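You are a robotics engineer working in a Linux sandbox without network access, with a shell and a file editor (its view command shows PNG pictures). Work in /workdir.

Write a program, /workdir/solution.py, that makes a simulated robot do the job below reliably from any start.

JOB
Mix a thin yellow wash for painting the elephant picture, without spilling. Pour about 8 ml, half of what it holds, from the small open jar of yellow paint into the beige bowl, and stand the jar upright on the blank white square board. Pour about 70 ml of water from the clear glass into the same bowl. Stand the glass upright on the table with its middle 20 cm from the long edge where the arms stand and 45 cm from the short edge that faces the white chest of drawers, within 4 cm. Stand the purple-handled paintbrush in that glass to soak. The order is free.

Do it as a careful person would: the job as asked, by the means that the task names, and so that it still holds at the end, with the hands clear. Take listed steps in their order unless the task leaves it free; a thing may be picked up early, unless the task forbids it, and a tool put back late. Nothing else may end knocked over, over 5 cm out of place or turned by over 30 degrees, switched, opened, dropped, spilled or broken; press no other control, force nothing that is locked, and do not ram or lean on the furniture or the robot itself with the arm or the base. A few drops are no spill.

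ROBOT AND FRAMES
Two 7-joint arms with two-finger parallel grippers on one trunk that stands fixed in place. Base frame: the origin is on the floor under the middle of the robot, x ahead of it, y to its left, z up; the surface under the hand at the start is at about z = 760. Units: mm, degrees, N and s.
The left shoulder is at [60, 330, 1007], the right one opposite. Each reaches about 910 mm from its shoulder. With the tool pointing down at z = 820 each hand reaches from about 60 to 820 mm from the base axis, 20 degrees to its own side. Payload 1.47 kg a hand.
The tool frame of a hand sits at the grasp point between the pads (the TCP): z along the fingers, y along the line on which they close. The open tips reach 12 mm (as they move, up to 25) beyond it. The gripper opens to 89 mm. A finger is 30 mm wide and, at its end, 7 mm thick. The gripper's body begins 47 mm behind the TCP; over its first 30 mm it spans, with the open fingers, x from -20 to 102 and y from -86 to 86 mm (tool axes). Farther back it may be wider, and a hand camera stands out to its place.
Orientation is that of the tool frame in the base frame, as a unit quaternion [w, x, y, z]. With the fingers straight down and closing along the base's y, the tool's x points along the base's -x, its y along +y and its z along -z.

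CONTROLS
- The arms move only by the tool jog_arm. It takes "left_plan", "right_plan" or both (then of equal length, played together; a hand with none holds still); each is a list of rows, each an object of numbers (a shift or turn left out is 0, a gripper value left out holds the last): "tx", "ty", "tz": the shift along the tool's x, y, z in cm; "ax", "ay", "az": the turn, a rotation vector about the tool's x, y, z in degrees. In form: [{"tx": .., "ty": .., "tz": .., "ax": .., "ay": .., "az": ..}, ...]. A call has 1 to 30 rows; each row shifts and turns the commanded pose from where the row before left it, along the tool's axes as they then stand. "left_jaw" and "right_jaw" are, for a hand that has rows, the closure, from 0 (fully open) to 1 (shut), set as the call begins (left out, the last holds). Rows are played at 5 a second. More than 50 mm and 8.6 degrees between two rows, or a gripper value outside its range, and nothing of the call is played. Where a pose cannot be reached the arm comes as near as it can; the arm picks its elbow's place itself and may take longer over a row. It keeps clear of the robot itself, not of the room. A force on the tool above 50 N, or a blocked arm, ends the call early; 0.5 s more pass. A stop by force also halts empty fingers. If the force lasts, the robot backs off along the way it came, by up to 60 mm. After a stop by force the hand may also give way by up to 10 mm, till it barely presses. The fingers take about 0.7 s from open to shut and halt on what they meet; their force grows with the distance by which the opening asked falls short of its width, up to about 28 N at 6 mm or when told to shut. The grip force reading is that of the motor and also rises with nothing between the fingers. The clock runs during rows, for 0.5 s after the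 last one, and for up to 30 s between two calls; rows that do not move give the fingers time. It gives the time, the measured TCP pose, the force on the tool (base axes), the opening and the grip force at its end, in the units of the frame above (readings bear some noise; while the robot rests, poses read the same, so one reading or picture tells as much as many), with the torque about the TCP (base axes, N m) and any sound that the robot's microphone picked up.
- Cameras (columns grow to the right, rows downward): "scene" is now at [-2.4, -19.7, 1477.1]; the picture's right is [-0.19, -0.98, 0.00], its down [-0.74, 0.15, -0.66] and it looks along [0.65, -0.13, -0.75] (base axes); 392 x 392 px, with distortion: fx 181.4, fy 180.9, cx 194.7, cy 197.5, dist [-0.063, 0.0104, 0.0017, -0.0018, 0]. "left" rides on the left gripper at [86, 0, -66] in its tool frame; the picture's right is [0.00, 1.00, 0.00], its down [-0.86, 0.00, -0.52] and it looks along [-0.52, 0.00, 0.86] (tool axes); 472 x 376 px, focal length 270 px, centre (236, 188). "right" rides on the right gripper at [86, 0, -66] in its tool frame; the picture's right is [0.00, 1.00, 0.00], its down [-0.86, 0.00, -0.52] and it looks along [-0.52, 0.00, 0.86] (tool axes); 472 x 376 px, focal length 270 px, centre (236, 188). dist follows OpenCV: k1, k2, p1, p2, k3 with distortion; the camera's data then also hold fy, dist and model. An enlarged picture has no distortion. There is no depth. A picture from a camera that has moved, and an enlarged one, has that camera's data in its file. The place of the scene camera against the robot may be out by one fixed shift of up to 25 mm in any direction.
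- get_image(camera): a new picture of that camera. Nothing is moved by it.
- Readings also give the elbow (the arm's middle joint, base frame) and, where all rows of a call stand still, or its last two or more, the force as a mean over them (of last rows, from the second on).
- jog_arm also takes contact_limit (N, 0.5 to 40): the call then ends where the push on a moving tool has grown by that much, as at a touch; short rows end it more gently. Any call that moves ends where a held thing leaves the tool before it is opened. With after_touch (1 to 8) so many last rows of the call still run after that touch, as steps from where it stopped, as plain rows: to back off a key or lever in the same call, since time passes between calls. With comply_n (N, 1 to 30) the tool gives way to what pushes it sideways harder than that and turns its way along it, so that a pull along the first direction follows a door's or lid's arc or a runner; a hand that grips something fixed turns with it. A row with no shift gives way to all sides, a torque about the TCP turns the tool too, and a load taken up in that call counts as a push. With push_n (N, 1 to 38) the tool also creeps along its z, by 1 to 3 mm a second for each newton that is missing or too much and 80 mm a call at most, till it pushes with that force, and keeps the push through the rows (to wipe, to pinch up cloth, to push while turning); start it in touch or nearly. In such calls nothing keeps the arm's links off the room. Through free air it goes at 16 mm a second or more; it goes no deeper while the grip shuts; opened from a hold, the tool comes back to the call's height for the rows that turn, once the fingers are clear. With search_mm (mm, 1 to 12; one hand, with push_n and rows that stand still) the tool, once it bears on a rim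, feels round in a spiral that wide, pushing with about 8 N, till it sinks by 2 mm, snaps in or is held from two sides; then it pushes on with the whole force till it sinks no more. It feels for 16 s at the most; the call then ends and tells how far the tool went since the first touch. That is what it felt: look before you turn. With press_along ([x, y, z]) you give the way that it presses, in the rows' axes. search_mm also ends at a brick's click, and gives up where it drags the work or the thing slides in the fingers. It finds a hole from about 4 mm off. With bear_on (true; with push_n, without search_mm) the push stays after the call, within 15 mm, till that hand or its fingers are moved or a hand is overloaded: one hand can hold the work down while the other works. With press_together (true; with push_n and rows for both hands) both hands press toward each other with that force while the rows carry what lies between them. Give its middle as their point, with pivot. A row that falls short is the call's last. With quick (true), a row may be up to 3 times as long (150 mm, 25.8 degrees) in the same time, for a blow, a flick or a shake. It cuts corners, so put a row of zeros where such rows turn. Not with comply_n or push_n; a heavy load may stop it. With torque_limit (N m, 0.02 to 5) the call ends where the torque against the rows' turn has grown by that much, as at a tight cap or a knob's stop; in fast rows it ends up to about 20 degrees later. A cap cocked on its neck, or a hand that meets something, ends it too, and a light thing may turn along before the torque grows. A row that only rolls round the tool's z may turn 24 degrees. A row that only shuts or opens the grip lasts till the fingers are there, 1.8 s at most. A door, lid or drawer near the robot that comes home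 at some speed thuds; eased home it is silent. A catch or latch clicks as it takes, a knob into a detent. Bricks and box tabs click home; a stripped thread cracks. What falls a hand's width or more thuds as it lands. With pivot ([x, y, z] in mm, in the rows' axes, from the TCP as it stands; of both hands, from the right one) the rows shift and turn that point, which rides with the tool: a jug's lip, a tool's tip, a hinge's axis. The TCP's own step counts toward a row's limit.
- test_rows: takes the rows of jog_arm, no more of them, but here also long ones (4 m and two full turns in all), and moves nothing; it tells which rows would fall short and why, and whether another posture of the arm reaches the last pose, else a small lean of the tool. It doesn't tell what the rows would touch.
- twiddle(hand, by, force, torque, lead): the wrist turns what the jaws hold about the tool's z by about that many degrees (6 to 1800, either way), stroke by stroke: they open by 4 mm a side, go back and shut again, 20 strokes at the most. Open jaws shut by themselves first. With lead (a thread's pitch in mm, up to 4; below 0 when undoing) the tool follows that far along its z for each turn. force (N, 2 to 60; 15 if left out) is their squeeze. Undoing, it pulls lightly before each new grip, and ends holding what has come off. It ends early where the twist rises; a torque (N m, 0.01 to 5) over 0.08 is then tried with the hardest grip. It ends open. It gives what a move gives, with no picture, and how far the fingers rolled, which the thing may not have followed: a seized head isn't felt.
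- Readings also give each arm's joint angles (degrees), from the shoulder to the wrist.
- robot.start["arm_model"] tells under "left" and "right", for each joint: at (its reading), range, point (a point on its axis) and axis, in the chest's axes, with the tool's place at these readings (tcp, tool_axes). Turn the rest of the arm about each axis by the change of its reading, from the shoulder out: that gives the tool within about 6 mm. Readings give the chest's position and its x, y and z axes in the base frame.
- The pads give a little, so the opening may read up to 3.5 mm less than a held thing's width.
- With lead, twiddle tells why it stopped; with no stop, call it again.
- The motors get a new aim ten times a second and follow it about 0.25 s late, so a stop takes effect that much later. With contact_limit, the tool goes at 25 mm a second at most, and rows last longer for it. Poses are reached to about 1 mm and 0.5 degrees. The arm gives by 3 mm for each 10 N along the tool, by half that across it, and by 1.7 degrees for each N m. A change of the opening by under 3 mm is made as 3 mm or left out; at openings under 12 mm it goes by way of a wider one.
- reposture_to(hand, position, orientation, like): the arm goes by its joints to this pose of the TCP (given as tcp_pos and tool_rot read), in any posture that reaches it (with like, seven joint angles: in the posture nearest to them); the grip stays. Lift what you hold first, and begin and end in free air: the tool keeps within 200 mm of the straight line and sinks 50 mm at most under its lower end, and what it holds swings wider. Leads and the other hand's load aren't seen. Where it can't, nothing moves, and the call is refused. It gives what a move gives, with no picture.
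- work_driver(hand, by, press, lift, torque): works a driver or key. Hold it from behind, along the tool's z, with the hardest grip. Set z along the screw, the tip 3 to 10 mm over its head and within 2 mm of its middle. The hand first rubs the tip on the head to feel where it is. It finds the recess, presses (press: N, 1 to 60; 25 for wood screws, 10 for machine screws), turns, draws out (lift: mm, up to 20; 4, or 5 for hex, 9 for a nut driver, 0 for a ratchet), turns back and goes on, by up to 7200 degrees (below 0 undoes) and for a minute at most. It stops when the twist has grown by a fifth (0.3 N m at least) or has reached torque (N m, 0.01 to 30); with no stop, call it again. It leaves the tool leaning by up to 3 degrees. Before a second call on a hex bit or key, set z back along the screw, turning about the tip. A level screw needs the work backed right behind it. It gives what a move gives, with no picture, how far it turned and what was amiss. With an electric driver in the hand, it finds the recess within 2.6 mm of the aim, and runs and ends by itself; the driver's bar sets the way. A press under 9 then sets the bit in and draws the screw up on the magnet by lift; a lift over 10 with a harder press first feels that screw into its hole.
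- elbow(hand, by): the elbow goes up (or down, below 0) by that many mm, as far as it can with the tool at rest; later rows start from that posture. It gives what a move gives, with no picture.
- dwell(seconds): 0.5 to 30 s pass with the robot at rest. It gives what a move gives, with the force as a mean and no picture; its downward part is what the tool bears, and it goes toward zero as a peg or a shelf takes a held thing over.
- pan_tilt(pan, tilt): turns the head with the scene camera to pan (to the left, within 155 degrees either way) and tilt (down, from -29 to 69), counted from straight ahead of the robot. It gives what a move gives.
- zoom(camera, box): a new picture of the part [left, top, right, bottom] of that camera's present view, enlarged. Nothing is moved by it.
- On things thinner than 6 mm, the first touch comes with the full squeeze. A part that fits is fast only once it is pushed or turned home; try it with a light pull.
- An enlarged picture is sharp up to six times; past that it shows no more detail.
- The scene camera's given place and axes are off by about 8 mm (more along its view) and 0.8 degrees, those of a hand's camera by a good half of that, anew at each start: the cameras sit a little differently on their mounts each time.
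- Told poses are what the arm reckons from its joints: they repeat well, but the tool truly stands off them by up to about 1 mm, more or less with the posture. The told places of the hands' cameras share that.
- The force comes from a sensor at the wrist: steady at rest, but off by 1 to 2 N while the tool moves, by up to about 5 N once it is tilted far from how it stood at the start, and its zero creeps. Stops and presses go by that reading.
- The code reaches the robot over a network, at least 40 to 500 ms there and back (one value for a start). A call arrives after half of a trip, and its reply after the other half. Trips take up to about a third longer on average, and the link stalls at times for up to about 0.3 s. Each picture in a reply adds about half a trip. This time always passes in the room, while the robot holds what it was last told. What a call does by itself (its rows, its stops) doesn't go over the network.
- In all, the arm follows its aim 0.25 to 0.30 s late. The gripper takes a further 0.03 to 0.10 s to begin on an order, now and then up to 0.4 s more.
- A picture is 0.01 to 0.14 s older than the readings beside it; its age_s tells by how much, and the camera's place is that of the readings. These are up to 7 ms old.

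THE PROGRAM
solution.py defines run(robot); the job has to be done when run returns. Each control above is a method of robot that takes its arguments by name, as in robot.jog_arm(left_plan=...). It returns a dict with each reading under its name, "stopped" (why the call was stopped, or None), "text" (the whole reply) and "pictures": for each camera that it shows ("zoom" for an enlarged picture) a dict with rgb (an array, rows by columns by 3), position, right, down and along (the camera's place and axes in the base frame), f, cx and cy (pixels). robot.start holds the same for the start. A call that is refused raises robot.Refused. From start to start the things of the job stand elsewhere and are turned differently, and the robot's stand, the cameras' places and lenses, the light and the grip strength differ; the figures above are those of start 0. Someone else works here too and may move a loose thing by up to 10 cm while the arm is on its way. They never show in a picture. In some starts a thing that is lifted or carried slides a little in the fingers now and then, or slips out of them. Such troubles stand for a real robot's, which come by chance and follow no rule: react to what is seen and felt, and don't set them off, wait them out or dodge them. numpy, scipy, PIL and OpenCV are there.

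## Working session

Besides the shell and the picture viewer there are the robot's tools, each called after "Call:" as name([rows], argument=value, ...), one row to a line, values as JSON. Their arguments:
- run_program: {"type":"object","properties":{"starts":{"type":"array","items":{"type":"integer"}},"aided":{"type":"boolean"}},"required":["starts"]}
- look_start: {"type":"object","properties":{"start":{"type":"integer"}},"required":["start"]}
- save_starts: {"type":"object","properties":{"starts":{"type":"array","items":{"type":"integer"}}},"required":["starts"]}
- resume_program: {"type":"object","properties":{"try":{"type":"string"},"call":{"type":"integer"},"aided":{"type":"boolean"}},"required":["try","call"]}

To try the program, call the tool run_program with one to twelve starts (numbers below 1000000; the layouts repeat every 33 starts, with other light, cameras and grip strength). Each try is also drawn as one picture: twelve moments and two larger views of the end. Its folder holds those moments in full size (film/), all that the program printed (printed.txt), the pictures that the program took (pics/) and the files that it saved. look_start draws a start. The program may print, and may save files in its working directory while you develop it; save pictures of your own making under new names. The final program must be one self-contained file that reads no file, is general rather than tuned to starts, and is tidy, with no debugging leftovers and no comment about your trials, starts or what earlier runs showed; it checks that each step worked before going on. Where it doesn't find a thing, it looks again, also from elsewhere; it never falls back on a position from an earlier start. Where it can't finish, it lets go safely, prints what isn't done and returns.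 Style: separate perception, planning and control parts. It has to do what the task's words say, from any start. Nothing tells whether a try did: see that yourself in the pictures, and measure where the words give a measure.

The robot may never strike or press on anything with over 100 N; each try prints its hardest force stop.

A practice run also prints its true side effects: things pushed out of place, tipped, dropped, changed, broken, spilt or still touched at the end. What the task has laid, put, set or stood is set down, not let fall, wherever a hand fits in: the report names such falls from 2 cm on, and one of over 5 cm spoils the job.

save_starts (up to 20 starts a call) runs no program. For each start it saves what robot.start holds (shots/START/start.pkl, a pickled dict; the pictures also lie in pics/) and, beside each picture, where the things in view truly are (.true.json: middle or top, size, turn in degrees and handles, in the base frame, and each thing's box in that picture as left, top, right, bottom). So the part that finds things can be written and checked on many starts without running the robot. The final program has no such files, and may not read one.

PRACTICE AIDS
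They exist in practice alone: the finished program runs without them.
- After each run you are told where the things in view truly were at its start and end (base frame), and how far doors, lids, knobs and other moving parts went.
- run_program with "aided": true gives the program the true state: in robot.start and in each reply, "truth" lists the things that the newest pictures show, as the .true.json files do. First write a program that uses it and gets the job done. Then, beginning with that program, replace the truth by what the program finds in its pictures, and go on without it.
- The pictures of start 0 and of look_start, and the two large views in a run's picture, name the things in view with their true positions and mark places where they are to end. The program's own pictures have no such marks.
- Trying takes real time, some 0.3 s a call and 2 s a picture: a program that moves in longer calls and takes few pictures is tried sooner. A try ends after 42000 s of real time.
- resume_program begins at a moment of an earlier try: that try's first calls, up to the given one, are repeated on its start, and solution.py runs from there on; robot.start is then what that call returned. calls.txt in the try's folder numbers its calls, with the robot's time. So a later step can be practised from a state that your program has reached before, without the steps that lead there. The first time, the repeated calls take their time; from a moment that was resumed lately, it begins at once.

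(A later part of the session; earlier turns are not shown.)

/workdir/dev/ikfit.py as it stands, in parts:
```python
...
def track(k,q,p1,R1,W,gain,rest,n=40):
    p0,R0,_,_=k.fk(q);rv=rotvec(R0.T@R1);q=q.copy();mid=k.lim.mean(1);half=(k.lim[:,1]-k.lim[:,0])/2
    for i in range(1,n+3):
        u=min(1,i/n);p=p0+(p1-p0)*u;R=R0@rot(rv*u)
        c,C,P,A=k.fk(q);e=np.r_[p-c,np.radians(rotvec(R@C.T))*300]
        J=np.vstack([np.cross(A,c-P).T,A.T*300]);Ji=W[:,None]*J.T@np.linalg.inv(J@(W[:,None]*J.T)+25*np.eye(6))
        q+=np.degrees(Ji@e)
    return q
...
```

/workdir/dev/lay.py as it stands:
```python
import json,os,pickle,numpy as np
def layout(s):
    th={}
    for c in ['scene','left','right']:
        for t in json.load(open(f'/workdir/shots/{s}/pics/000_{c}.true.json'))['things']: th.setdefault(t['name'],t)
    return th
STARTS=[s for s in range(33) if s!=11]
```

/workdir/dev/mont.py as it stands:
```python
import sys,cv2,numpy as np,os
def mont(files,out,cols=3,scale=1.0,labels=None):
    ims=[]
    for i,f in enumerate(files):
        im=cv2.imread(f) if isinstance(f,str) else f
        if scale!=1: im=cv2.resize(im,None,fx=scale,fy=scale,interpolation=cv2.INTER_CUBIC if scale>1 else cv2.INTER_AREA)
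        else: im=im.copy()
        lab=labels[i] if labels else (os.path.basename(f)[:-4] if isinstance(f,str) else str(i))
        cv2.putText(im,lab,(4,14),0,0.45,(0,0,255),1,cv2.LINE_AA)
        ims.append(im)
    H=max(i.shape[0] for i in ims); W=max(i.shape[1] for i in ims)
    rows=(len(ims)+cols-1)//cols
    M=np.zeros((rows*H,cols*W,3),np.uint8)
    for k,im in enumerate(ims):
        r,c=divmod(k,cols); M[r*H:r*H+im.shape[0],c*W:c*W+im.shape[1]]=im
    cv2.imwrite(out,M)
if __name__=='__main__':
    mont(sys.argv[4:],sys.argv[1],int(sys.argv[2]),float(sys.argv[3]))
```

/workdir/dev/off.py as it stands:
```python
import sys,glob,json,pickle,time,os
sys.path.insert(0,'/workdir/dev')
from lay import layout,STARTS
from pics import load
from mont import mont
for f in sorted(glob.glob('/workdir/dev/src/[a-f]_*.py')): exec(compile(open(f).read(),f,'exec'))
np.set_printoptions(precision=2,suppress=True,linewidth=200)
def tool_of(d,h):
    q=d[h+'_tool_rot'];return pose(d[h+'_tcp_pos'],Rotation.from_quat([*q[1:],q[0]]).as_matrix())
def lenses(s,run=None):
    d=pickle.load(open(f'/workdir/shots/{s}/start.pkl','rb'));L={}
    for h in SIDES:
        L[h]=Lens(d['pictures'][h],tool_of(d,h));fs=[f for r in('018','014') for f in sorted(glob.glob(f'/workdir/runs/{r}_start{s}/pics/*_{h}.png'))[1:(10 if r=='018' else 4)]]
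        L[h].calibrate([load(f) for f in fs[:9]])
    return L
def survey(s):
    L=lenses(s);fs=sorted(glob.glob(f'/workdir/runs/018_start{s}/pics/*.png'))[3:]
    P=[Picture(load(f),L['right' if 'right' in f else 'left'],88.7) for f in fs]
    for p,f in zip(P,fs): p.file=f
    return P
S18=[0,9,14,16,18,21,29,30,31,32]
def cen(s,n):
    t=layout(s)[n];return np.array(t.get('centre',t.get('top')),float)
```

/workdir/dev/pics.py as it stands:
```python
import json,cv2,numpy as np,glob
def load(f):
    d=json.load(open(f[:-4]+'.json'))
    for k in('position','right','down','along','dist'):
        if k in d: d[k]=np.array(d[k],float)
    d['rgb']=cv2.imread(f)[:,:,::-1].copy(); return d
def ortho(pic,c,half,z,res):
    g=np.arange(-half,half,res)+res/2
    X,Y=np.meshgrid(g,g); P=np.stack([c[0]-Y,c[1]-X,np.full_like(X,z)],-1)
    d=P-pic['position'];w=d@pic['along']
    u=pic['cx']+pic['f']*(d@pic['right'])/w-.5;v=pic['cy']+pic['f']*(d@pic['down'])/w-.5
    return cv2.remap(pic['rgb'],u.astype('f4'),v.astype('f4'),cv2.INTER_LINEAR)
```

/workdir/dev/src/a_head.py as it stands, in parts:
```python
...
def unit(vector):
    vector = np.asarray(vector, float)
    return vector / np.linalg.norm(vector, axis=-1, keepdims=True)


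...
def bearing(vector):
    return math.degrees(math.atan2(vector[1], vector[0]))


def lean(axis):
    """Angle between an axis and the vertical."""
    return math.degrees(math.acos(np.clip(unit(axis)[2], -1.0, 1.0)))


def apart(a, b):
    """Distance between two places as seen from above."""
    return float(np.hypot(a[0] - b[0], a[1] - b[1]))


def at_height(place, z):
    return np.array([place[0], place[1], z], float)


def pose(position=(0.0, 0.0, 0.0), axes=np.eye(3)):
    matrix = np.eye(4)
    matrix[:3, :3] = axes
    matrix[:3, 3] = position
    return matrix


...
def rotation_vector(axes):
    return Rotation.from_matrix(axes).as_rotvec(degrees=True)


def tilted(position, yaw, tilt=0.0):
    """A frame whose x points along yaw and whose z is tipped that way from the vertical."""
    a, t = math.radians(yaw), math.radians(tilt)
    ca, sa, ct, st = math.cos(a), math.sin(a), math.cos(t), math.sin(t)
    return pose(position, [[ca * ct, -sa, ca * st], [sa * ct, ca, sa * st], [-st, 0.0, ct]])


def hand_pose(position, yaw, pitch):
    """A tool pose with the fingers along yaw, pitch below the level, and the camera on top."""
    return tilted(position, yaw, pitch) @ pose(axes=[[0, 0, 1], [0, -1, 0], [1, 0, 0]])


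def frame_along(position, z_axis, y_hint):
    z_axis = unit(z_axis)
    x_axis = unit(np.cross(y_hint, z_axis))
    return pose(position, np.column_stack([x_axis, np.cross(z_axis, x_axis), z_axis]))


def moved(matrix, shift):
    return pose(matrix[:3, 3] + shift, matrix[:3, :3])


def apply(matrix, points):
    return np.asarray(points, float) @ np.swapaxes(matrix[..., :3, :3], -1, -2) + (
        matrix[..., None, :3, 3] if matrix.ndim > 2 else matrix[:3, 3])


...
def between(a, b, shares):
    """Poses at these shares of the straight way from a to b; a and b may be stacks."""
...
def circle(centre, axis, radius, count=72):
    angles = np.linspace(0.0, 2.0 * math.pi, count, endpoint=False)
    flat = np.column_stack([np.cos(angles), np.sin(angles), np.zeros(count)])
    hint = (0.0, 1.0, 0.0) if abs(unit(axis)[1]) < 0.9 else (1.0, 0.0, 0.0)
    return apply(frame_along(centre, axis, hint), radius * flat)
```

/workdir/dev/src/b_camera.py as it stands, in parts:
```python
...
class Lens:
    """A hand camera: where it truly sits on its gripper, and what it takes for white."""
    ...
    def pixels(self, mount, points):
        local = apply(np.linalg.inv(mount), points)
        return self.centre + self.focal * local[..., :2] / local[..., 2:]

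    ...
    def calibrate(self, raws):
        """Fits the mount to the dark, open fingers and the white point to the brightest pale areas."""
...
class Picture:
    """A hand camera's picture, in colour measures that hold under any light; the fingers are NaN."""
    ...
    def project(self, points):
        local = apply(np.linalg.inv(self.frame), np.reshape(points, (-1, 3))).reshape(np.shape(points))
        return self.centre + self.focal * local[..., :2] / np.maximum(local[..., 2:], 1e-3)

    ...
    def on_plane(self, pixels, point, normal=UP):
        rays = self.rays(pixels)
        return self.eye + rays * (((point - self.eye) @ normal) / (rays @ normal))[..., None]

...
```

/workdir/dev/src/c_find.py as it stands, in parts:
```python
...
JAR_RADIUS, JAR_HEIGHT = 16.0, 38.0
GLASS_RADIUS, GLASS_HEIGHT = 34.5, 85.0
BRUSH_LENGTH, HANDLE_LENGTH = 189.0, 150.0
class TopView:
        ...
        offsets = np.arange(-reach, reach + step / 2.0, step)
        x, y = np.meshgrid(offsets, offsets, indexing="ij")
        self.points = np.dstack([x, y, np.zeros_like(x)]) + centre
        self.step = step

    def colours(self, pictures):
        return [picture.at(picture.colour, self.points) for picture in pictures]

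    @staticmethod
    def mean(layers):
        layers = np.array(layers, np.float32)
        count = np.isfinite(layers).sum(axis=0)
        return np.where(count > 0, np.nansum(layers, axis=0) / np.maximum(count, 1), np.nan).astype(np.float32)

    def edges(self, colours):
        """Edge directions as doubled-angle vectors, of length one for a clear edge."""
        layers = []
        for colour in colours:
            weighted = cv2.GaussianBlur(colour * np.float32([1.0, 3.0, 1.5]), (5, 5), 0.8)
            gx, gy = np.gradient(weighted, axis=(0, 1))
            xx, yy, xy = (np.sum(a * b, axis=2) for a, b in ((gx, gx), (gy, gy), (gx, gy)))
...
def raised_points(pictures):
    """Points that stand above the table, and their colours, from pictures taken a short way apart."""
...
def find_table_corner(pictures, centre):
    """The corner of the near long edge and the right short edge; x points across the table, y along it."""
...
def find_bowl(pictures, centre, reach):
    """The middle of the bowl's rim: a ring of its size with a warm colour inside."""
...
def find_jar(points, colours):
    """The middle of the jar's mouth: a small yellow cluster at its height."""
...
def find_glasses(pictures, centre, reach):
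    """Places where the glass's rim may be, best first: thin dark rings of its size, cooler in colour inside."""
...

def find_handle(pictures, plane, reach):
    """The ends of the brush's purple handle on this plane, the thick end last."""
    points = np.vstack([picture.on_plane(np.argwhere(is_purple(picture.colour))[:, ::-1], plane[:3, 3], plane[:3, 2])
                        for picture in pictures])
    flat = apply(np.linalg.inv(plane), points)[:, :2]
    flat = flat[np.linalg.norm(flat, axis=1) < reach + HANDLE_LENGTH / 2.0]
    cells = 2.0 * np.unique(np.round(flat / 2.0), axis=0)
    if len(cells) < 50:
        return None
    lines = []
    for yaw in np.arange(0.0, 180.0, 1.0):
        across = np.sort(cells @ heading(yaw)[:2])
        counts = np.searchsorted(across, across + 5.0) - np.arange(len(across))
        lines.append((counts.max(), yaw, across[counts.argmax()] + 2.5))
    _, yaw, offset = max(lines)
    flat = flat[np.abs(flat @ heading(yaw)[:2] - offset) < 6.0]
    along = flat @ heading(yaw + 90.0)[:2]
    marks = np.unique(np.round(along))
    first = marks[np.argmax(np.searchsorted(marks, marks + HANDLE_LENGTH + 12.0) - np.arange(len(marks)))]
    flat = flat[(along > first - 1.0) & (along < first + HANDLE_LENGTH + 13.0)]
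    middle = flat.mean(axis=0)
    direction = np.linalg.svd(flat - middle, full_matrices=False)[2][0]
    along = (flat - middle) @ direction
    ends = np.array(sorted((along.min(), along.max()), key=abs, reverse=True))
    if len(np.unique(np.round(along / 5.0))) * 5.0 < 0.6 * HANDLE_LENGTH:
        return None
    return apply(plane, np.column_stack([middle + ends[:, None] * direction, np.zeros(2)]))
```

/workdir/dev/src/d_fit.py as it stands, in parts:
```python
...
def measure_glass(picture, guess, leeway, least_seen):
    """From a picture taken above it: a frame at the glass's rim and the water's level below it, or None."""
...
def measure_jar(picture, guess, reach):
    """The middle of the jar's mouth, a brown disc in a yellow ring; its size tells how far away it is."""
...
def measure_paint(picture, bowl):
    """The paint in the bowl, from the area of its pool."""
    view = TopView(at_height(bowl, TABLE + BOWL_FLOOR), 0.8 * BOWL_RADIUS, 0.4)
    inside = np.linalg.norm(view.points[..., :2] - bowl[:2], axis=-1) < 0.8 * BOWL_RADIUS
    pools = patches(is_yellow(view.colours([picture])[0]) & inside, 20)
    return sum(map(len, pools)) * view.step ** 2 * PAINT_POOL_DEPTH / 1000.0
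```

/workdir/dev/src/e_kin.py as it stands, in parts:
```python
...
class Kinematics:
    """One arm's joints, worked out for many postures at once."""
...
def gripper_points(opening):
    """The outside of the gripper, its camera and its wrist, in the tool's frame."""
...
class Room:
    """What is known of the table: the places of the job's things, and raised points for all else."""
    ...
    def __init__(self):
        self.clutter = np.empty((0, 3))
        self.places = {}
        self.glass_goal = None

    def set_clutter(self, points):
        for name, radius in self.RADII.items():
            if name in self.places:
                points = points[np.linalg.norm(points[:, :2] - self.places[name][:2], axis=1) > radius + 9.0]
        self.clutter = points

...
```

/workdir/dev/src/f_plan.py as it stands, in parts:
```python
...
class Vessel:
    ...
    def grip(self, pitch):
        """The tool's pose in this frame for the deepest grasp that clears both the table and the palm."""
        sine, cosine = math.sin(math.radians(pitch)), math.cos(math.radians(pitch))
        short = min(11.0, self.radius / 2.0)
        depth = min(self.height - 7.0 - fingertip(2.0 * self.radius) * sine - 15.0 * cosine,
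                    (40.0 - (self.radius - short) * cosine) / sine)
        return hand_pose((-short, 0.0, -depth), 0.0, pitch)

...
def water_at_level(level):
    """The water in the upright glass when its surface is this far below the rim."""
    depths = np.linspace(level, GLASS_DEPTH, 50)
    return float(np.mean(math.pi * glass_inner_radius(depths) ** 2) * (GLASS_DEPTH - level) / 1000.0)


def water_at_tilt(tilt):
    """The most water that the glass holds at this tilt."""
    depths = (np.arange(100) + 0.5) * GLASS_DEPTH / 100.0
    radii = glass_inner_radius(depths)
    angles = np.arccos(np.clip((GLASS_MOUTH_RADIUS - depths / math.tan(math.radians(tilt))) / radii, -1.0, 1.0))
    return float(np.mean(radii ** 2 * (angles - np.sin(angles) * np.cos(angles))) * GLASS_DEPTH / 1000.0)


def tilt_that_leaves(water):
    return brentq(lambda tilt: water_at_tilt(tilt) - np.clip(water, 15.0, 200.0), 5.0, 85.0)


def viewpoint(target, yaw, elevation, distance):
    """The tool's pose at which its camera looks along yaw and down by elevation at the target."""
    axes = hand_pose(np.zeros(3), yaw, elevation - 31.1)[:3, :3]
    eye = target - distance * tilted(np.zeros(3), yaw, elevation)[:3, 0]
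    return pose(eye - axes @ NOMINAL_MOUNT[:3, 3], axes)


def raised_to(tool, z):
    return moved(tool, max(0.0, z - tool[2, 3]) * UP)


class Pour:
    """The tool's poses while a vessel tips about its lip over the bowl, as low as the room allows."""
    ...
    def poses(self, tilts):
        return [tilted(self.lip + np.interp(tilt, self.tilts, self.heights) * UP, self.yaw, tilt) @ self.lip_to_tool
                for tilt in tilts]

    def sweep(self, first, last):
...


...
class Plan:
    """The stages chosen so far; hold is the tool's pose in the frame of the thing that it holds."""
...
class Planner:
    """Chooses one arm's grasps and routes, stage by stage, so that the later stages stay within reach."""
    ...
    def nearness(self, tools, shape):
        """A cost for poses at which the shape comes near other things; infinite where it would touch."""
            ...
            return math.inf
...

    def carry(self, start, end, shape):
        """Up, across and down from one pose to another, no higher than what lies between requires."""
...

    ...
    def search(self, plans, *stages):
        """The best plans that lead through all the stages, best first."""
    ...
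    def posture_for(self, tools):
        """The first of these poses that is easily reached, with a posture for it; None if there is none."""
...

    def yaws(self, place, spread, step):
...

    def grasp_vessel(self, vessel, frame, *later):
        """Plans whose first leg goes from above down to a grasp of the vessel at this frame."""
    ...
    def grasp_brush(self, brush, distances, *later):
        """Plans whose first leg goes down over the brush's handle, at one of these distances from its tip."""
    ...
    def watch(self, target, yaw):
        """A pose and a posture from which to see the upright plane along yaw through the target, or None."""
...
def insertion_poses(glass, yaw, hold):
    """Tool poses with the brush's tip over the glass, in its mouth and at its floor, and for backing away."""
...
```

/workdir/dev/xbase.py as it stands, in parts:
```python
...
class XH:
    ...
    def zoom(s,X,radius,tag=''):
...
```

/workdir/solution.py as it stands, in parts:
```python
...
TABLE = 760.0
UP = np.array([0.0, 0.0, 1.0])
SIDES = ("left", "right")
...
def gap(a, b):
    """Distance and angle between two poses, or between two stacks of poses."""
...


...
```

```bash
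cd /workdir; cat > dev/src/g_hand.py <<'E'

# ----------------------------------------------------------------------------------------
# Control: the arms
# ----------------------------------------------------------------------------------------

class Trouble(Exception):
    """A step did not go as planned."""


class Slipped(Trouble):
    """The held thing has left the fingers."""


@dataclass
class Load:
    """What a hand holds: the tool's pose in the thing's frame, and where the thing came from."""

    name: str
    hold: np.ndarray
    origin: np.ndarray


class Hand:
    """One arm with its gripper and camera."""

    ROWS_PER_SECOND, ROWS_PER_CALL = 5.0, 28

    def __init__(self, robot, side):
        start = robot.start
        self.robot, self.side = robot, side
        self.kinematics = Kinematics(start["arm_model"][side],
                                     pose(start["chest position"], np.array(start["chest axes"]).T))
        self.read(start)
        self.lens = Lens(start["pictures"][side], self.tool)
        self.load = None
        self.rest = hand_pose((300.0, math.copysign(580.0, self.kinematics.shoulder[1]), TRANSIT + 110.0), 0.0, 60.0)
        postures, _ = self.kinematics.postures(self.rest[None])
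        self.rest_joints = postures[np.abs(postures[:, 4]).argmin()]

    def read(self, reply):
        w, x, y, z = reply[f"{self.side}_tool_rot"]
        self.tool = pose(reply[f"{self.side}_tcp_pos"], Rotation.from_quat([x, y, z, w]).as_matrix())
        self.joints = np.array(reply[f"{self.side}_joint angles"], float)
        self.opening = reply[f"{self.side}_gripper_width"]

    def call(self, control, **arguments):
        """Runs a control; tells whether it ended at an expected touch."""
        try:
            reply = getattr(self.robot, control)(**arguments)
        except self.robot.Refused as refusal:
            raise Trouble(f"the {self.side} arm refused a move: {refusal}") from refusal
        self.read(reply)
        stop = reply["stopped"] or ""
        if self.load and ("left the tool" in stop or self.opening < 2.0):
            name, self.load = self.load.name, None
            raise Slipped(f"the {name} slipped out of the fingers")
        if stop and "contact_limit" not in arguments:
            raise Trouble(f"the {self.side} arm stopped: {stop}")
        return bool(stop)

    def play(self, poses, **options):
        """Goes through these poses, one to a row, and rests on the last."""
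        rows = []
        for before, after in zip([self.tool, *poses], [*poses, poses[-1], poses[-1]]):
            step = np.linalg.inv(before) @ after
            values = [*step[:3, 3] / 10.0, *rotation_vector(step[:3, :3])]
            rows.append(dict(zip(("tx", "ty", "tz", "ax", "ay", "az"), map(float, values))))
        if self.call("jog_arm", **{f"{self.side}_plan": rows}, **options):
            return True
        length, angle = gap(self.tool, poses[-1])
        if length > 10.0 or angle > 5.0:
            raise Trouble(f"the {self.side} arm fell short of a pose")
        return False

    def glide(self, *goals, speed=110.0, turn_rate=28.0, **options):
        """Goes smoothly through these poses; tells whether a touch ended the way early."""
        path = np.array([self.tool, *goals])
        lengths, angles = gap(path[:-1], path[1:])
        if lengths.sum() < 0.7 and angles.sum() < 0.5:
            return False
        times = np.r_[0.0, np.cumsum(np.maximum(lengths / speed, angles / turn_rate) + 1e-6)]
        rows = max(2, math.ceil(times[-1] * self.ROWS_PER_SECOND * math.pi / 2.0))
        calls = math.ceil(rows / self.ROWS_PER_CALL)
        eased = (1.0 - np.cos(np.linspace(0.0, math.pi, math.ceil(rows / calls) + 1)[1:])) / 2.0
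        for call in range(calls):
            marks = np.interp((call + eased) / calls * times[-1], times, np.arange(len(path)))
            legs = np.minimum(marks.astype(int), len(path) - 2)
            if self.play([between(path[leg], path[leg + 1], [mark - leg])[0] for leg, mark in zip(legs, marks)], **options):
                return True
        return False

    def follow(self, goals, **options):
        """Goes to each of these poses in turn, coming to rest at each."""
        for goal in goals:
            self.glide(goal, **options)

    def lower_onto(self, tool):
        """Feels its way down to where the tool is expected to bear on something; tells whether it does."""
        for _ in range(4):
            before = self.tool[2, 3]
            if not self.glide(moved(tool, -9.0 * UP), speed=9.0, contact_limit=3.5):
                return False
            if self.tool[2, 3] < tool[2, 3] + 4.0 or self.tool[2, 3] > before - 2.0:
                break
        return True

    def jaws(self, opening):
        if abs(opening - self.opening) > 2.0:
            self.call("jog_arm", **{f"{self.side}_plan": [{"tx": 0.0}] * 7,
                                    f"{self.side}_jaw": 1.0 - opening / FULL_OPENING})

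    def wait(self, seconds):
        self.call("dwell", seconds=seconds)

    def travel(self, tool, joints):
        """Takes the empty hand to a pose and a posture, well above the things on the table."""
        self.glide(raised_to(self.tool, TRANSIT - 10.0), speed=150.0)
        self.jaws(FULL_OPENING)
        if np.abs(self.joints - joints).max() > 3.0:
            x, y, z, w = Rotation.from_matrix(tool[:3, :3]).as_quat().tolist()
            self.call("reposture_to", hand=self.side, position=tool[:3, 3].tolist(), orientation=[w, x, y, z],
                      like=joints.tolist())
        self.glide(tool)

    def park(self):
        if gap(self.tool, self.rest)[0] > 20.0:
            self.travel(self.rest, self.rest_joints)

    def snapshot(self):
        return self.robot.get_image(camera=self.side)["pictures"][self.side]

    def picture(self):
        return Picture(self.snapshot(), self.lens, self.opening)

    def close_up(self, point, radius):
        """An enlarged picture of what lies within this radius of a point."""
        lens, local = self.lens, apply(np.linalg.inv(self.tool), point)
        half = lens.size * np.clip(radius * lens.focal / apply(np.linalg.inv(lens.mount), local)[2] / lens.size[1], 0.09, 0.5)
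        middle = np.clip(lens.pixels(lens.mount, local), half, lens.size - half)
        reply = self.robot.zoom(camera=self.side, box=[*(middle - half).tolist(), *(middle + half).tolist()])
        return Picture(reply["pictures"]["zoom"], lens, self.opening)
E
cat > dev/src/h_scout.py <<'E'

# ----------------------------------------------------------------------------------------
# Control: looking for things
# ----------------------------------------------------------------------------------------

class Scout:
    """Moves the hand cameras about and keeps the room's record up to date."""

    THINGS = ("bowl", "board", "jar", "glass", "brush")
    MIDDLE, REACH = np.array([620.0, 0.0]), 600.0
    ROWS = ((290.0, 90.0), (530.0, 90.0), (830.0, 74.0))
    COLUMNS = {"left": (330.0,), "right": (0.0, -330.0)}

    def __init__(self, hands, room):
        self.hands, self.room = hands, room

    def other(self, hand):
        return next(other for other in self.hands if other is not hand)

    def planner(self, hand, without=(), other_joints=None):
        other = self.other(hand)
        bones = other.kinematics.bones(other.rest_joints if other_joints is None else other_joints)
        return Planner(hand.kinematics, self.room, bones, without)

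    def visit(self, hand, target, elevations, distance):
        """Points this hand's camera at the target, as steeply as the arm reaches; tells whether it could."""
        yaw = bearing(target - hand.kinematics.shoulder)
        view = self.planner(hand).posture_for([viewpoint(target, yaw * share, elevation, distance)
                                               for elevation in elevations for share in (0.3, 1.0)])
        if view:
            self.other(hand).park()
            hand.travel(*view)
        return bool(view)

    def hover(self, target, distance):
        """Puts the nearer hand's camera over the target and gives that hand."""
        for hand in sorted(self.hands, key=lambda hand: apart(target, hand.kinematics.shoulder)):
            if self.visit(hand, target, (86.0, 76.0, 66.0, 56.0), distance):
                return hand
        raise Trouble("no camera reaches over a place")

    @staticmethod
    def triplet(hand):
        """Three snapshots a short way apart, for depth."""
        start, snapshots = hand.tool, []
        for shift in ((0.0, 0.0, 0.0), (0.0, math.copysign(60.0, hand.rest[1, 3] - start[1, 3]), 0.0), (-60.0, 0.0, 0.0)):
            hand.glide(moved(start, shift), speed=200.0)
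            snapshots.append(hand.snapshot())
        return snapshots

    def survey(self, shift=0.0):
        """Looks over the whole table, and notes its corner, the job's things and all else that stands up."""
        triplets = []
        for hand in self.hands:
            snapshots = [self.triplet(hand) for y in self.COLUMNS[hand.side] for x, elevation in self.ROWS
                         if self.visit(hand, np.array([x + shift, y + shift, TABLE]), (elevation, elevation - 9.0), 450.0)]
            if hand.lens.mount is NOMINAL_MOUNT:
                hand.lens.calibrate(sum(snapshots, []))
            triplets += [[Picture(raw, hand.lens, hand.opening) for raw in raws] for raws in snapshots]
        points, colours = (np.vstack(part) for part in zip(*map(raised_points, triplets)))
        pictures = [triplet[0] for triplet in triplets]
        if self.room.glass_goal is None:
            self.find_glass_goal(sum(triplets, []))
        for name in self.THINGS:
            found = self.candidates(name, pictures, points, colours, self.MIDDLE, self.REACH)
            if name == "glass":
                found = filter(None.__ne__, (self.place_of(self.inspect(name, place)) for place in found))
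            place = next(iter(found), None)
            if place is not None:
                self.room.places[name] = place
        self.room.set_clutter(points)

    def find_glass_goal(self, pictures):
        hand = self.hands[SIDES.index("right")]
        for x, y in ((330.0, -620.0), (360.0, -740.0), (260.0, -500.0)):
            if self.visit(hand, np.array([x, y, TABLE]), (90.0,), 460.0):
                pictures = pictures + [hand.picture()]
                corner = find_table_corner(pictures, (450.0, -450.0))
                if corner is not None:
                    self.room.glass_goal = apply(corner, GLASS_FROM_CORNER)
                    return

    @staticmethod
    def place_of(frame):
        return None if frame is None else frame[:3, 3]

    @staticmethod
    def candidates(name, pictures, points, colours, centre, reach):
        """Places where a thing seems to be, best first."""
        if name == "glass":
            return find_glasses(pictures, centre, reach)
        if name == "jar":
            place = find_jar(points, colours)
        elif name == "brush":
            ends = find_handle(pictures, pose(at_height(centre, TABLE + 4.0)), reach)
            place = None if ends is None else ends.mean(axis=0)
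        else:
            place = (find_bowl if name == "bowl" else find_board)(pictures, centre, reach)
        return [] if place is None else [place]

    def measure(self, hand, name, place, reach):
        """The frame of a thing that lies under this hand's camera, within reach of a place; None if it isn't there."""
        if name == "jar":
            picture = hand.close_up(place, reach + JAR_RADIUS)
            mouth = measure_jar(picture, place, reach)
            return None if mouth is None else pose(picture.on_plane(picture.project(mouth), place))
        if name == "glass":
            picture = hand.close_up(place, reach + GLASS_RADIUS)
            for guess in find_glasses([picture], place, reach)[:2]:
                found = measure_glass(picture, pose(guess), (6.0, 6.0, 3.0), 0.5)
                if found:
                    glass, self.room.water_level = found
                    return pose(glass[:3, 3]) if lean(glass[:3, 2]) < 3.5 else glass
            return None
        if name == "brush":
            self.last = picture = hand.close_up(place, reach + BRUSH_LENGTH / 2.0)
            ends = find_handle([picture], pose(at_height(place, TABLE + 3.0)), reach)
            if ends is None:
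                return None
            along = unit(ends[0] - ends[1])
            return frame_along(ends[0] - BRUSH_LENGTH * along, along, np.cross(UP, along))
        found = (find_bowl if name == "bowl" else find_board)([hand.picture()], place, reach)
        return None if found is None else pose(found)

    def inspect(self, name, place):
        return self.measure(self.hover(place, 360.0), name, place, 45.0 if name in ("jar", "glass", "brush") else 120.0)

    def guesses(self, name):
        """Places at which to look for a thing: where it was, then ever wider searches."""
        if name in self.room.places:
            last = self.room.places[name]
            yield last
            hand = self.hover(at_height(last, TABLE), 450.0)
            pictures = [Picture(raw, hand.lens, hand.opening) for raw in self.triplet(hand)]
            yield from self.candidates(name, pictures[:1], *raised_points(pictures), last, 220.0)
        for shift in (40.0, -40.0):
            self.room.places.pop(name, None)
            self.survey(shift)
            if name in self.room.places:
                yield self.room.places[name]

    def locate(self, name):
        """The frame of a thing as it stands now."""
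        for place in self.guesses(name):
            frame = self.inspect(name, place)
            if frame is not None:
                self.room.places[name] = apply(frame, (0.0, 0.0, 114.0 if name == "brush" else 0.0))
                return frame
        raise Trouble(f"the {name} was not found")
E
cat > dev/src/i_job.py <<'E'

# ----------------------------------------------------------------------------------------
# Control: the job
# ----------------------------------------------------------------------------------------

PAINT_WANTED, WATER_WANTED = 8.0, 70.0
GLASS_FROM_CORNER = (200.0, 450.0, 0.0)
FLOW_LAG = 3.0


class Job:
    """The job's steps, each checked before the next."""

    def __init__(self, robot):
        self.hands = [Hand(robot, side) for side in SIDES]
        self.room = Room()
        self.scout = Scout(self.hands, self.room)
        self.paint = 0.0
        self.water = 0.0

    def present(self, hand):
        return [Plan(hand.tool, hand.load.hold, hand.joints[None])]

    def place(self, name):
        if name not in self.room.places:
            self.scout.locate(name)
        return self.room.places[name]

    def stands(self, vessel):
        """Places for the vessel's foot at the end, the best first."""
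        middle = self.place("board") if vessel is JAR else self.room.glass_goal
        if middle is None:
            raise Trouble("the table's corner was not found")
        return [middle, *circle(middle, UP, 35.0 if vessel is JAR else 18.0, 6)]

    def choose(self, name, make_plans):
        """The hand with the best plan for picking up a thing, brought to where that plan begins."""
        options = [(plan, hand) for hand in self.hands for plan in make_plans(self.scout.planner(hand, (name,)))[:1]]
        if not options:
            raise Trouble(f"no arm has a way to handle the {name}")
        plan, hand = min(options, key=lambda option: option[0].cost)
        self.scout.other(hand).park()
        hand.travel(raised_to(plan.legs[0].carry[0], TRANSIT), plan.track[0])
        return hand, plan

    def pick_up(self, vessel, to_pour):
        bowl, stands = self.place("bowl"), self.stands(vessel)
        for _ in range(4):
            frame = self.scout.locate(vessel.name)

            def make_plans(planner):
                stages = [partial(planner.pours, vessel, bowl), partial(planner.set_downs, vessel, stands)]
                return planner.grasp_vessel(vessel, frame, *stages[0 if to_pour else 1:])

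            hand, plan = self.choose(vessel.name, make_plans)
            hand.jaws(vessel.opening)
            hand.glide(*plan.legs[0].carry)
            seen = self.scout.measure(hand, vessel.name, frame[:3, 3], 20.0)
            if seen is None or apart(seen[:3, 3], frame[:3, 3]) > 10.0:
                continue
            hover, grasp, lifted = (moved(tool, seen[:3, 3] - frame[:3, 3])
                                    for tool in plan.legs[0].carry + plan.legs[0].poses)
            hand.glide(hover)
            if not hand.glide(grasp, speed=25.0, contact_limit=5.0):
                hand.jaws(0.0)
                if vessel.widths[0] < hand.opening < vessel.widths[1]:
                    hand.load = Load(vessel.name, plan.hold, at_height(seen[:3, 3], TABLE))
                    hand.glide(lifted, speed=35.0, turn_rate=12.0)
                    return hand
                hand.jaws(vessel.opening)
            hand.glide(hover, speed=40.0)
        raise Trouble(f"the {vessel.name} could not be grasped")

    def check_hold(self, hand, vessel):
        """Measures how the vessel sits in the fingers, and the water in it if it is the glass."""
        expected = hand.tool @ np.linalg.inv(hand.load.hold)
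        if vessel is JAR:
            mouth = measure_jar(hand.close_up(expected[:3, 3], 35.0), expected[:3, 3], 20.0)
            found = None if mouth is None else pose(mouth, expected[:3, :3])
        else:
            found = measure_glass(hand.picture(), expected, (4.0, 4.0, 6.0), 0.12)
            found, self.room.water_level = found or (None, None)
        if found is None:
            return
        change = np.linalg.inv(expected) @ found
        tilt = math.degrees(math.atan2(change[0, 2], change[2, 2]))
        if math.hypot(change[0, 3], change[2, 3]) > 4.0 or abs(tilt) > 3.5:
            change = tilted(change[:3, 3] * (1.0, 0.0, 1.0), 0.0, tilt if abs(tilt) > 2.0 else 0.0)
            hand.load.hold = np.linalg.inv(change) @ hand.load.hold

    def look_ahead(self, hand, name):
        """Finds the bowl or the board from a loaded hand; tells whether it has stayed where it was."""
        last, start = self.room.places[name], hand.tool
        for rise in (0.0, 90.0):
            hand.glide(moved(start, rise * UP))
            seen = self.scout.measure(hand, name, last, 125.0)
            if seen is not None:
                hand.glide(start)
                self.room.places[name] = seen[:3, 3]
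                return apart(seen[:3, 3], last) < 20.0
        raise Trouble(f"the {name} is no longer where it was")

    def bring_to_bowl(self, hand, vessel):
        """Leaves the vessel over the bowl, tipped short of pouring, and gives the way to tip it on."""
        for _ in range(4):
            planner = self.scout.planner(hand, (vessel.name,))
            plans = planner.search(self.present(hand), partial(planner.pours, vessel, self.room.places["bowl"]),
                                   partial(planner.set_downs, vessel, self.stands(vessel)))
            if not plans:
                raise Trouble(f"there is no way to pour from the {vessel.name}")
            hand.follow(plans[0].legs[0].carry)
            self.check_hold(hand, vessel)
            if self.look_ahead(hand, "bowl"):
                bowl = self.room.places["bowl"]
                pour = Pour(vessel, hand.load.hold, bowl, plans[0].legs[0].yaw, planner.near)
                hand.glide(pour.approach, *pour.sweep(0.0, vessel.safe_tilt), speed=80.0, turn_rate=20.0)
                if find_bowl([hand.picture()], bowl, 8.0) is not None:
                    return pour
                hand.glide(*pour.sweep(vessel.safe_tilt, 0.0), pour.approach, speed=80.0, turn_rate=20.0)
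        raise Trouble("the bowl did not stay under the lip")

    def pour_paint(self, hand):
        """Tips the jar further in steps, and measures the pool in the bowl after each."""
        pour = self.bring_to_bowl(hand, JAR)
        for tilt in np.arange(100.0, JAR.last_tilt + 1.0, 7.5):
            hand.glide(*pour.sweep(JAR.safe_tilt, tilt), turn_rate=20.0)
            hand.wait(4.0)
            hand.glide(*pour.sweep(tilt, JAR.safe_tilt), turn_rate=35.0)
            hand.wait(3.0)
            self.paint = measure_paint(hand.picture(), self.room.places["bowl"])
            if self.paint > PAINT_WANTED - 0.7:
                break
        hand.glide(*pour.sweep(JAR.safe_tilt, 0.0), pour.approach)

    def pour_water(self, hand):
        """Pours in one flowing move, since a trickle would run down the glass, and measures what has gone."""
        before, lag = water_at_level(self.room.water_level), FLOW_LAG
        for _ in range(3):
            pour = self.bring_to_bowl(hand, GLASS)
            tilt = min(GLASS.last_tilt, tilt_that_leaves(before - WATER_WANTED + self.water) + lag)
            start = max(GLASS.safe_tilt, tilt_that_leaves(before) - 8.0)
            hand.glide(*pour.sweep(GLASS.safe_tilt, start), turn_rate=15.0)
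            rising = np.linspace(start, tilt, math.ceil((tilt - start) / 3.0) + 1)[1:]
            hand.play(pour.poses([*rising, *[tilt] * 5, *np.linspace(tilt, GLASS.safe_tilt, 8)[1:]]))
            hand.glide(*pour.sweep(GLASS.safe_tilt, 0.0), pour.approach, speed=80.0, turn_rate=20.0)
            hand.wait(1.5)
            self.check_hold(hand, GLASS)
            left = water_at_level(self.room.water_level) if self.room.water_level else water_at_tilt(tilt - lag)
            self.water += before - left
            if self.water > WATER_WANTED - 10.0:
                return
            before, lag = left, tilt - tilt_that_leaves(left)

    def set_down(self, hand, vessel, find_places):
        for _ in range(4):
            planner = self.scout.planner(hand, (vessel.name,))
            plans = planner.search(self.present(hand), partial(planner.set_downs, vessel, find_places()))
            if not plans:
                raise Trouble(f"there is no way to set the {vessel.name} down")
            leg = plans[0].legs[0]
            hand.follow(leg.carry)
            self.check_hold(hand, vessel)
            if vessel is GLASS or self.look_ahead(hand, "board"):
                frame = leg.poses[1] @ np.linalg.inv(plans[0].hold)
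                tool = frame @ hand.load.hold
                hand.glide(moved(tool, 60.0 * UP), speed=80.0)
                hand.glide(moved(tool, 22.0 * UP), speed=40.0)
                if not hand.lower_onto(tool):
                    raise Trouble(f"the {vessel.name} met no support")
                self.room.places[vessel.name] = frame[:3, 3]
                hand.load = None
                hand.jaws(vessel.opening)
                hand.glide(moved(hand.tool, 80.0 * UP), speed=50.0)
                return
        raise Trouble(f"the place for the {vessel.name} did not stay put")

    def do_paint(self):
        hand = self.pick_up(JAR, self.paint < PAINT_WANTED - 2.0)
        if self.paint < PAINT_WANTED - 2.0:
            self.pour_paint(hand)
        self.set_down(hand, JAR, partial(self.stands, JAR))

    def do_water(self):
        hand = self.pick_up(GLASS, self.water < WATER_WANTED - 10.0)
        if self.water < WATER_WANTED - 10.0:
            self.pour_water(hand)
        self.set_down(hand, GLASS, partial(self.stands, GLASS))

    def pick_up_brush(self):
        glass = self.place("glass")
        for _ in range(4):
            brush = self.scout.locate("brush")
            hand, plan = self.choose("brush", lambda planner: planner.grasp_brush(
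                brush, (135.0,), partial(planner.insertions, glass)))
            hand.jaws(BRUSH_OPENING)
            hand.glide(*plan.legs[0].carry)
            seen = self.scout.measure(hand, "brush", self.room.places["brush"], 30.0)
            if seen is None:
                continue
            grasp = seen @ plan.hold
            length, angle = gap(grasp, plan.legs[0].poses[0])
            if length > 12.0 or angle > 8.0:
                continue
            hand.glide(moved(grasp, 45.0 * UP))
            hand.glide(moved(grasp, 12.0 * UP), speed=40.0)
            hand.lower_onto(grasp)
            hand.glide(moved(hand.tool, 1.2 * UP))
            hand.jaws(0.0)
            if 2.5 < hand.opening < 9.5:
                hand.load = Load("brush", plan.hold, seen)
                hand.glide(moved(grasp, 45.0 * UP), speed=40.0)
                return hand
            hand.jaws(BRUSH_OPENING)
        raise Trouble("the brush could not be grasped")

    def check_brush_hold(self, hand, picture):
        """Measures how the brush sits in the fingers, from a picture taken at its side."""
        expected = hand.tool @ np.linalg.inv(hand.load.hold)
        middle = apply(expected, (0.0, 0.0, BRUSH_LENGTH - HANDLE_LENGTH / 2.0))
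        ends = find_handle([picture], frame_along(middle, hand.tool[:3, 1], hand.tool[:3, 0]), 50.0, 0.45)
        if ends is None:
            raise Trouble("the brush is not to be seen in the fingers")
        lower, upper = sorted(ends, key=lambda end: end @ expected[:3, 2])
        along = unit(upper - lower)
        found = frame_along(lower - (BRUSH_LENGTH - HANDLE_LENGTH) * along, along, expected[:3, 1])
        hand.load.hold = np.linalg.inv(found) @ hand.tool

    def do_brush(self):
        hand = self.pick_up_brush()
        watcher, glass = self.scout.other(hand), self.room.places["glass"]
        planner = self.scout.planner(hand)
        for plan in planner.search(self.present(hand), partial(planner.insertions, glass)):
            view = self.scout.planner(watcher, (), plan.track).watch(glass + 60.0 * UP, plan.legs[0].yaw)
            if view:
                break
        else:
            raise Trouble("there is no way to bring the brush into the glass")
        watcher.travel(*view)
        hand.follow(plan.legs[0].carry)
        picture = watcher.close_up(glass + 85.0 * UP, 135.0)
        self.check_brush_hold(hand, picture)
        if not any(apart(place, glass) < 12.0 for place in find_glasses([picture], glass, 30.0)):
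            raise Trouble("the glass is no longer where it was")
        over, mouth, floor, away = insertion_poses(glass, plan.legs[0].yaw, hand.load.hold)
        hand.glide(over)
        hand.glide(mouth, speed=40.0)
        hand.glide(floor, speed=25.0, contact_limit=4.0)
        hand.load = None
        hand.jaws(30.0)
        hand.glide(away, speed=50.0)
        watcher.close_up(glass + 40.0 * UP, 120.0)
        watcher.park()

    def run(self):
        self.scout.survey()
        for step in (self.do_paint, self.do_water, self.do_brush):
            step()
        for hand in self.hands:
            hand.park()


def run(robot):
    Job(robot).run()
E
python3 - <<'E'
p='/workdir/dev/src/c_find.py';s=open(p).read()
s=s.replace("def find_handle(pictures, plane, reach):","def find_handle(pictures, plane, reach, least_seen=0.6):").replace("< 0.6 * HANDLE_LENGTH","< least_seen * HANDLE_LENGTH")
open(p,'w').write(s)
p='/workdir/dev/src/e_kin.py';s=open(p).read()
s=s.replace("        self.glass_goal = None\n","        self.glass_goal = None\n        self.water_level = None\n")
open(p,'w').write(s)
p='/workdir/dev/src/h_scout.py';s=open(p).read()
s=s.replace('''                found = filter(None.__ne__, (self.place_of(self.inspect(name, place)) for place in found))
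''','''                frames = (self.inspect(name, place) for place in found)
                found = (frame[:3, 3] for frame in frames if frame is not None)
''').replace('''    @staticmethod
    def place_of(frame):
        return None if frame is None else frame[:3, 3]

''','')
open(p,'w').write(s)
E
cat > dev/t7.py <<'E'
exec(open('/workdir/dev/off.py').read())
for f in sorted(glob.glob('/workdir/dev/src/[g-i]_*.py')): exec(compile(open(f).read(),f,'exec'))
class FR:
    def __init__(s,n): s.start=pickle.load(open(f'shots/{n}/start.pkl','rb'))
def job_for(s):
    J=Job(FR(s));R=J.room
    R.places=dict(jar=at_height(cen(s,'paint jar'),798),glass=at_height(cen(s,'rinsing glass'),845),bowl=at_height(cen(s,'bead bowl'),801),board=at_height(cen(s,'blank board'),765))
    R.glass_goal=cen(s,'craft table top')-[210,300,0]
    if s in S18: R.set_clutter(pickle.load(open(f'dev/cloud{s}.pkl','rb'))[0])
    return J
def show(pl,t):
    if not pl: return 'NONE %.1fs'%t
    p=pl[0];return 'cost %.1f pitch %d yaws %s legs %s h %s q6 %d %.1fs'%(p.cost,round(90-lean(-p.legs[0].poses[0][:3,2])),[round(l.yaw) for l in p.legs],[round(float(l.cost),1) for l in p.legs],[round(l.carry[0][2,3]) for l in p.legs],abs(p.track[:,5]).min(),t)
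if __name__=='__main__':
  print([round(water_at_tilt(t)) for t in (40,50,55,60,62,65,70)],water_at_level(32),water_at_level(50),tilt_that_leaves(water_at_level(32)-70))
  for s in map(int,sys.argv[1:]):
    J=job_for(s);R=J.room
    if s==0:
        print([h.rest_joints for h in J.hands])
        for h in J.hands:
            pl=J.scout.planner(h)
            for y in Scout.COLUMNS[h.side]:
                for x,el in Scout.ROWS:
                    tg=np.array([x,y,760.]);yaw=bearing(tg-h.kinematics.shoulder);v=pl.posture_for([viewpoint(tg,yaw*sh,e,450) for e in (el,el-9) for sh in(.3,1)]);print(x,y,v and (v[0][:3,3],v[1].round()))
    for v,h in((JAR,J.hands[0]),(GLASS,J.hands[1])):
        t=time.time();pl=J.scout.planner(h,(v.name,))
        print(s,v.name,show(pl.grasp_vessel(v,pose(R.places[v.name]),partial(pl.pours,v,R.places['bowl']),partial(pl.set_downs,v,J.stands(v))),time.time()-t))
E
python3 dev/t7.py 0 9 29 14
```

```text
[143, 107, 86, 66, 58, 48, 32] 129.11659298338333 73.50227540331095 61.736648804424725
[array([-62.7 , -39.69,   0.  , 135.28,  27.88,  71.78, -68.59]), array([-62.63, -39.68,   0.  , 135.29,  27.88,  71.75, -68.55])]
290.0 330.0 (array([ 250.19,  330.  , 1109.49]), array([  0., -86.,   0., 154.,  -0.,  81.,   0.]))
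530.0 330.0 (array([ 490.19,  330.  , 1109.49]), array([ -0., -33.,   0., 135.,  -0.,  46.,   0.]))
830.0 330.0 (array([ 695.4 ,  330.  , 1084.98]), array([ -0.,   3.,   0., 117.,   0.,  14.,  -0.]))
290.0 0.0 (array([ 267.23,  -32.65, 1109.49]), array([ 55., -47.,   0., 144.,  -0.,  52.,   0.]))
530.0 0.0 (array([ 490.86,   -7.27, 1109.49]), array([  4., -11.,  35., 114., -12.,  48.,  35.]))
830.0 0.0 (array([ 696.39,  -16.31, 1084.98]), array([ 28.,  18.,   0.,  94., -35.,  28.,  47.]))
290.0 -330.0 (array([ 250.19, -330.  , 1109.49]), array([  0., -86.,   0., 154.,  -0.,  81.,   0.]))
530.0 -330.0 (array([ 490.19, -330.  , 1109.49]), array([  0., -33.,   0., 135.,  -0.,  46.,   0.]))
830.0 -330.0 (array([ 695.4 , -330.  , 1084.98]), array([  0.,   3.,   0., 117.,  -0.,  14.,   0.]))
0 jar cost 2.7 pitch 30 yaws [-55, -114, -94] legs [0.0, 0.6, 0.0] h [840, 859, 859] q6 36 1.4s
0 glass cost 5.0 pitch 35 yaws [0, 156, 136] legs [0.0, 1.0, 0.0] h [887, 880, 887] q6 1 1.2s
9 jar NONE 0.1s
9 glass cost 1.9 pitch 30 yaws [67, 124, 104] legs [0.0, 1.0, 0.0] h [887, 874, 874] q6 42 1.2s
29 jar NONE 0.1s
29 glass cost 2.2 pitch 35 yaws [70, 136, 96] legs [0.0, 1.2, 0.0] h [887, 915, 877] q6 48 1.3s
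14 jar cost 1.9 pitch 30 yaws [-59, -100, -100] legs [0.0, 0.6, 0.0] h [840, 859, 859] q6 35 1.5s
14 glass cost 4.8 pitch 30 yaws [20, 133, 93] legs [1.0, 1.0, 0.0] h [887, 876, 874] q6 19 1.2s
```

```bash
cd /workdir; cat > dev/t8.py <<'E'
exec(open('/workdir/dev/t7.py').read().split("if __name__")[0])
V=[]
for s,v,hi in((9,JAR,0),(29,JAR,0),(0,GLASS,1),(14,GLASS,1)):
    J=job_for(s);R=J.room;h=J.hands[hi];pl=J.scout.planner(h,(v.name,));c=R.places[v.name];print(s,v.name,c)
    for p in (30,40,50,55):
        o=[]
        for y in pl.yaws(c,60,15):
            T=tilted(c,y)@v.grip(p);n=pl.nearness([T,moved(T,45*UP)],gripper_points(v.opening));q,_=h.kinematics.postures(raised_to(T,TRANSIT)[None],(-35,0,35));q2,_=h.kinematics.postures(T[None],(-35,0,35))
            o.append('%4d:%3.1f/%d%d'%(y,n,len(q)>0,len(q2)>0))
        print(p,*o)
    P=R.points(());P=P[np.argsort(P[:,2])];im=np.full((400,400,3),255,'u1');ij=np.round(200-(P[:,:2]-c[:2])).astype(int);k=(ij>=0).all(1)&(ij<400).all(1)
    im[ij[k,0],ij[k,1]]=cv2.applyColorMap(((P[k,2]-760)*1.6).clip(0,255).astype('u1')[:,None],cv2.COLORMAP_JET)[:,0];V.append(im)
mont(V,'dev/v.png',4,1)
E
python3 dev/t8.py
```

```text
9 jar [854.  72. 798.]
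30  -77:inf/00  -62:inf/11  -47:inf/11  -32:inf/11  -17:inf/11   -2:inf/11   12:inf/11   27:inf/11   42:inf/00
40  -77:inf/00  -62:inf/01  -47:inf/11  -32:inf/11  -17:inf/11   -2:inf/11   12:inf/11   27:inf/01   42:inf/00
50  -77:inf/00  -62:inf/00  -47:inf/11  -32:inf/11  -17:inf/11   -2:inf/11   12:inf/11   27:inf/00   42:inf/00
55  -77:1.5/00  -62:inf/00  -47:inf/01  -32:inf/11  -17:inf/11   -2:inf/11   12:inf/01   27:inf/00   42:inf/00
29 jar [870.  21. 798.]
30  -80:inf/00  -65:inf/00  -50:inf/11  -35:inf/11  -20:inf/11   -5:inf/11    9:inf/11   24:inf/00   39:inf/00
40  -80:inf/00  -65:inf/00  -50:inf/00  -35:inf/11  -20:inf/11   -5:inf/11    9:inf/00   24:inf/00   39:inf/00
50  -80:inf/00  -65:inf/00  -50:inf/00  -35:inf/00  -20:inf/01   -5:inf/00    9:inf/00   24:inf/00   39:inf/00
55  -80:inf/00  -65:inf/00  -50:inf/00  -35:inf/00  -20:inf/00   -5:inf/00    9:inf/00   24:inf/00   39:inf/00
0 glass [ 765. -136.  845.]
30  -44:0.2/11  -29:0.1/11  -14:0.1/11    0:0.1/11   15:0.3/11   30:0.8/11   45:0.5/11   60:1.5/11   75:1.5/11
40  -44:0.0/11  -29:0.0/11  -14:0.0/11    0:0.0/11   15:0.0/11   30:0.1/11   45:0.3/11   60:1.3/11   75:1.5/11
50  -44:0.0/11  -29:0.0/11  -14:0.0/11    0:0.0/11   15:0.0/11   30:0.0/11   45:0.4/11   60:1.5/11   75:1.5/11
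55  -44:0.0/11  -29:0.0/11  -14:0.0/11    0:0.0/11   15:0.0/11   30:0.0/11   45:0.4/11   60:1.5/11   75:1.5/11
14 glass [ 935. -252.  845.]
30  -54:1.5/00  -39:0.5/00  -24:0.0/11   -9:0.0/11    5:0.2/11   20:1.0/11   35:inf/11   50:inf/00   65:inf/00
40  -54:1.4/00  -39:0.5/00  -24:0.0/00   -9:0.0/11    5:0.2/11   20:0.8/11   35:1.5/00   50:inf/00   65:inf/00
50  -54:0.0/00  -39:0.0/00  -24:0.0/00   -9:0.0/00    5:0.2/00   20:0.8/00   35:1.5/00   50:inf/00   65:inf/00
55  -54:0.0/00  -39:0.0/00  -24:0.0/00   -9:0.0/00    5:0.2/00   20:0.9/00   35:inf/00   50:inf/00   65:inf/00
```

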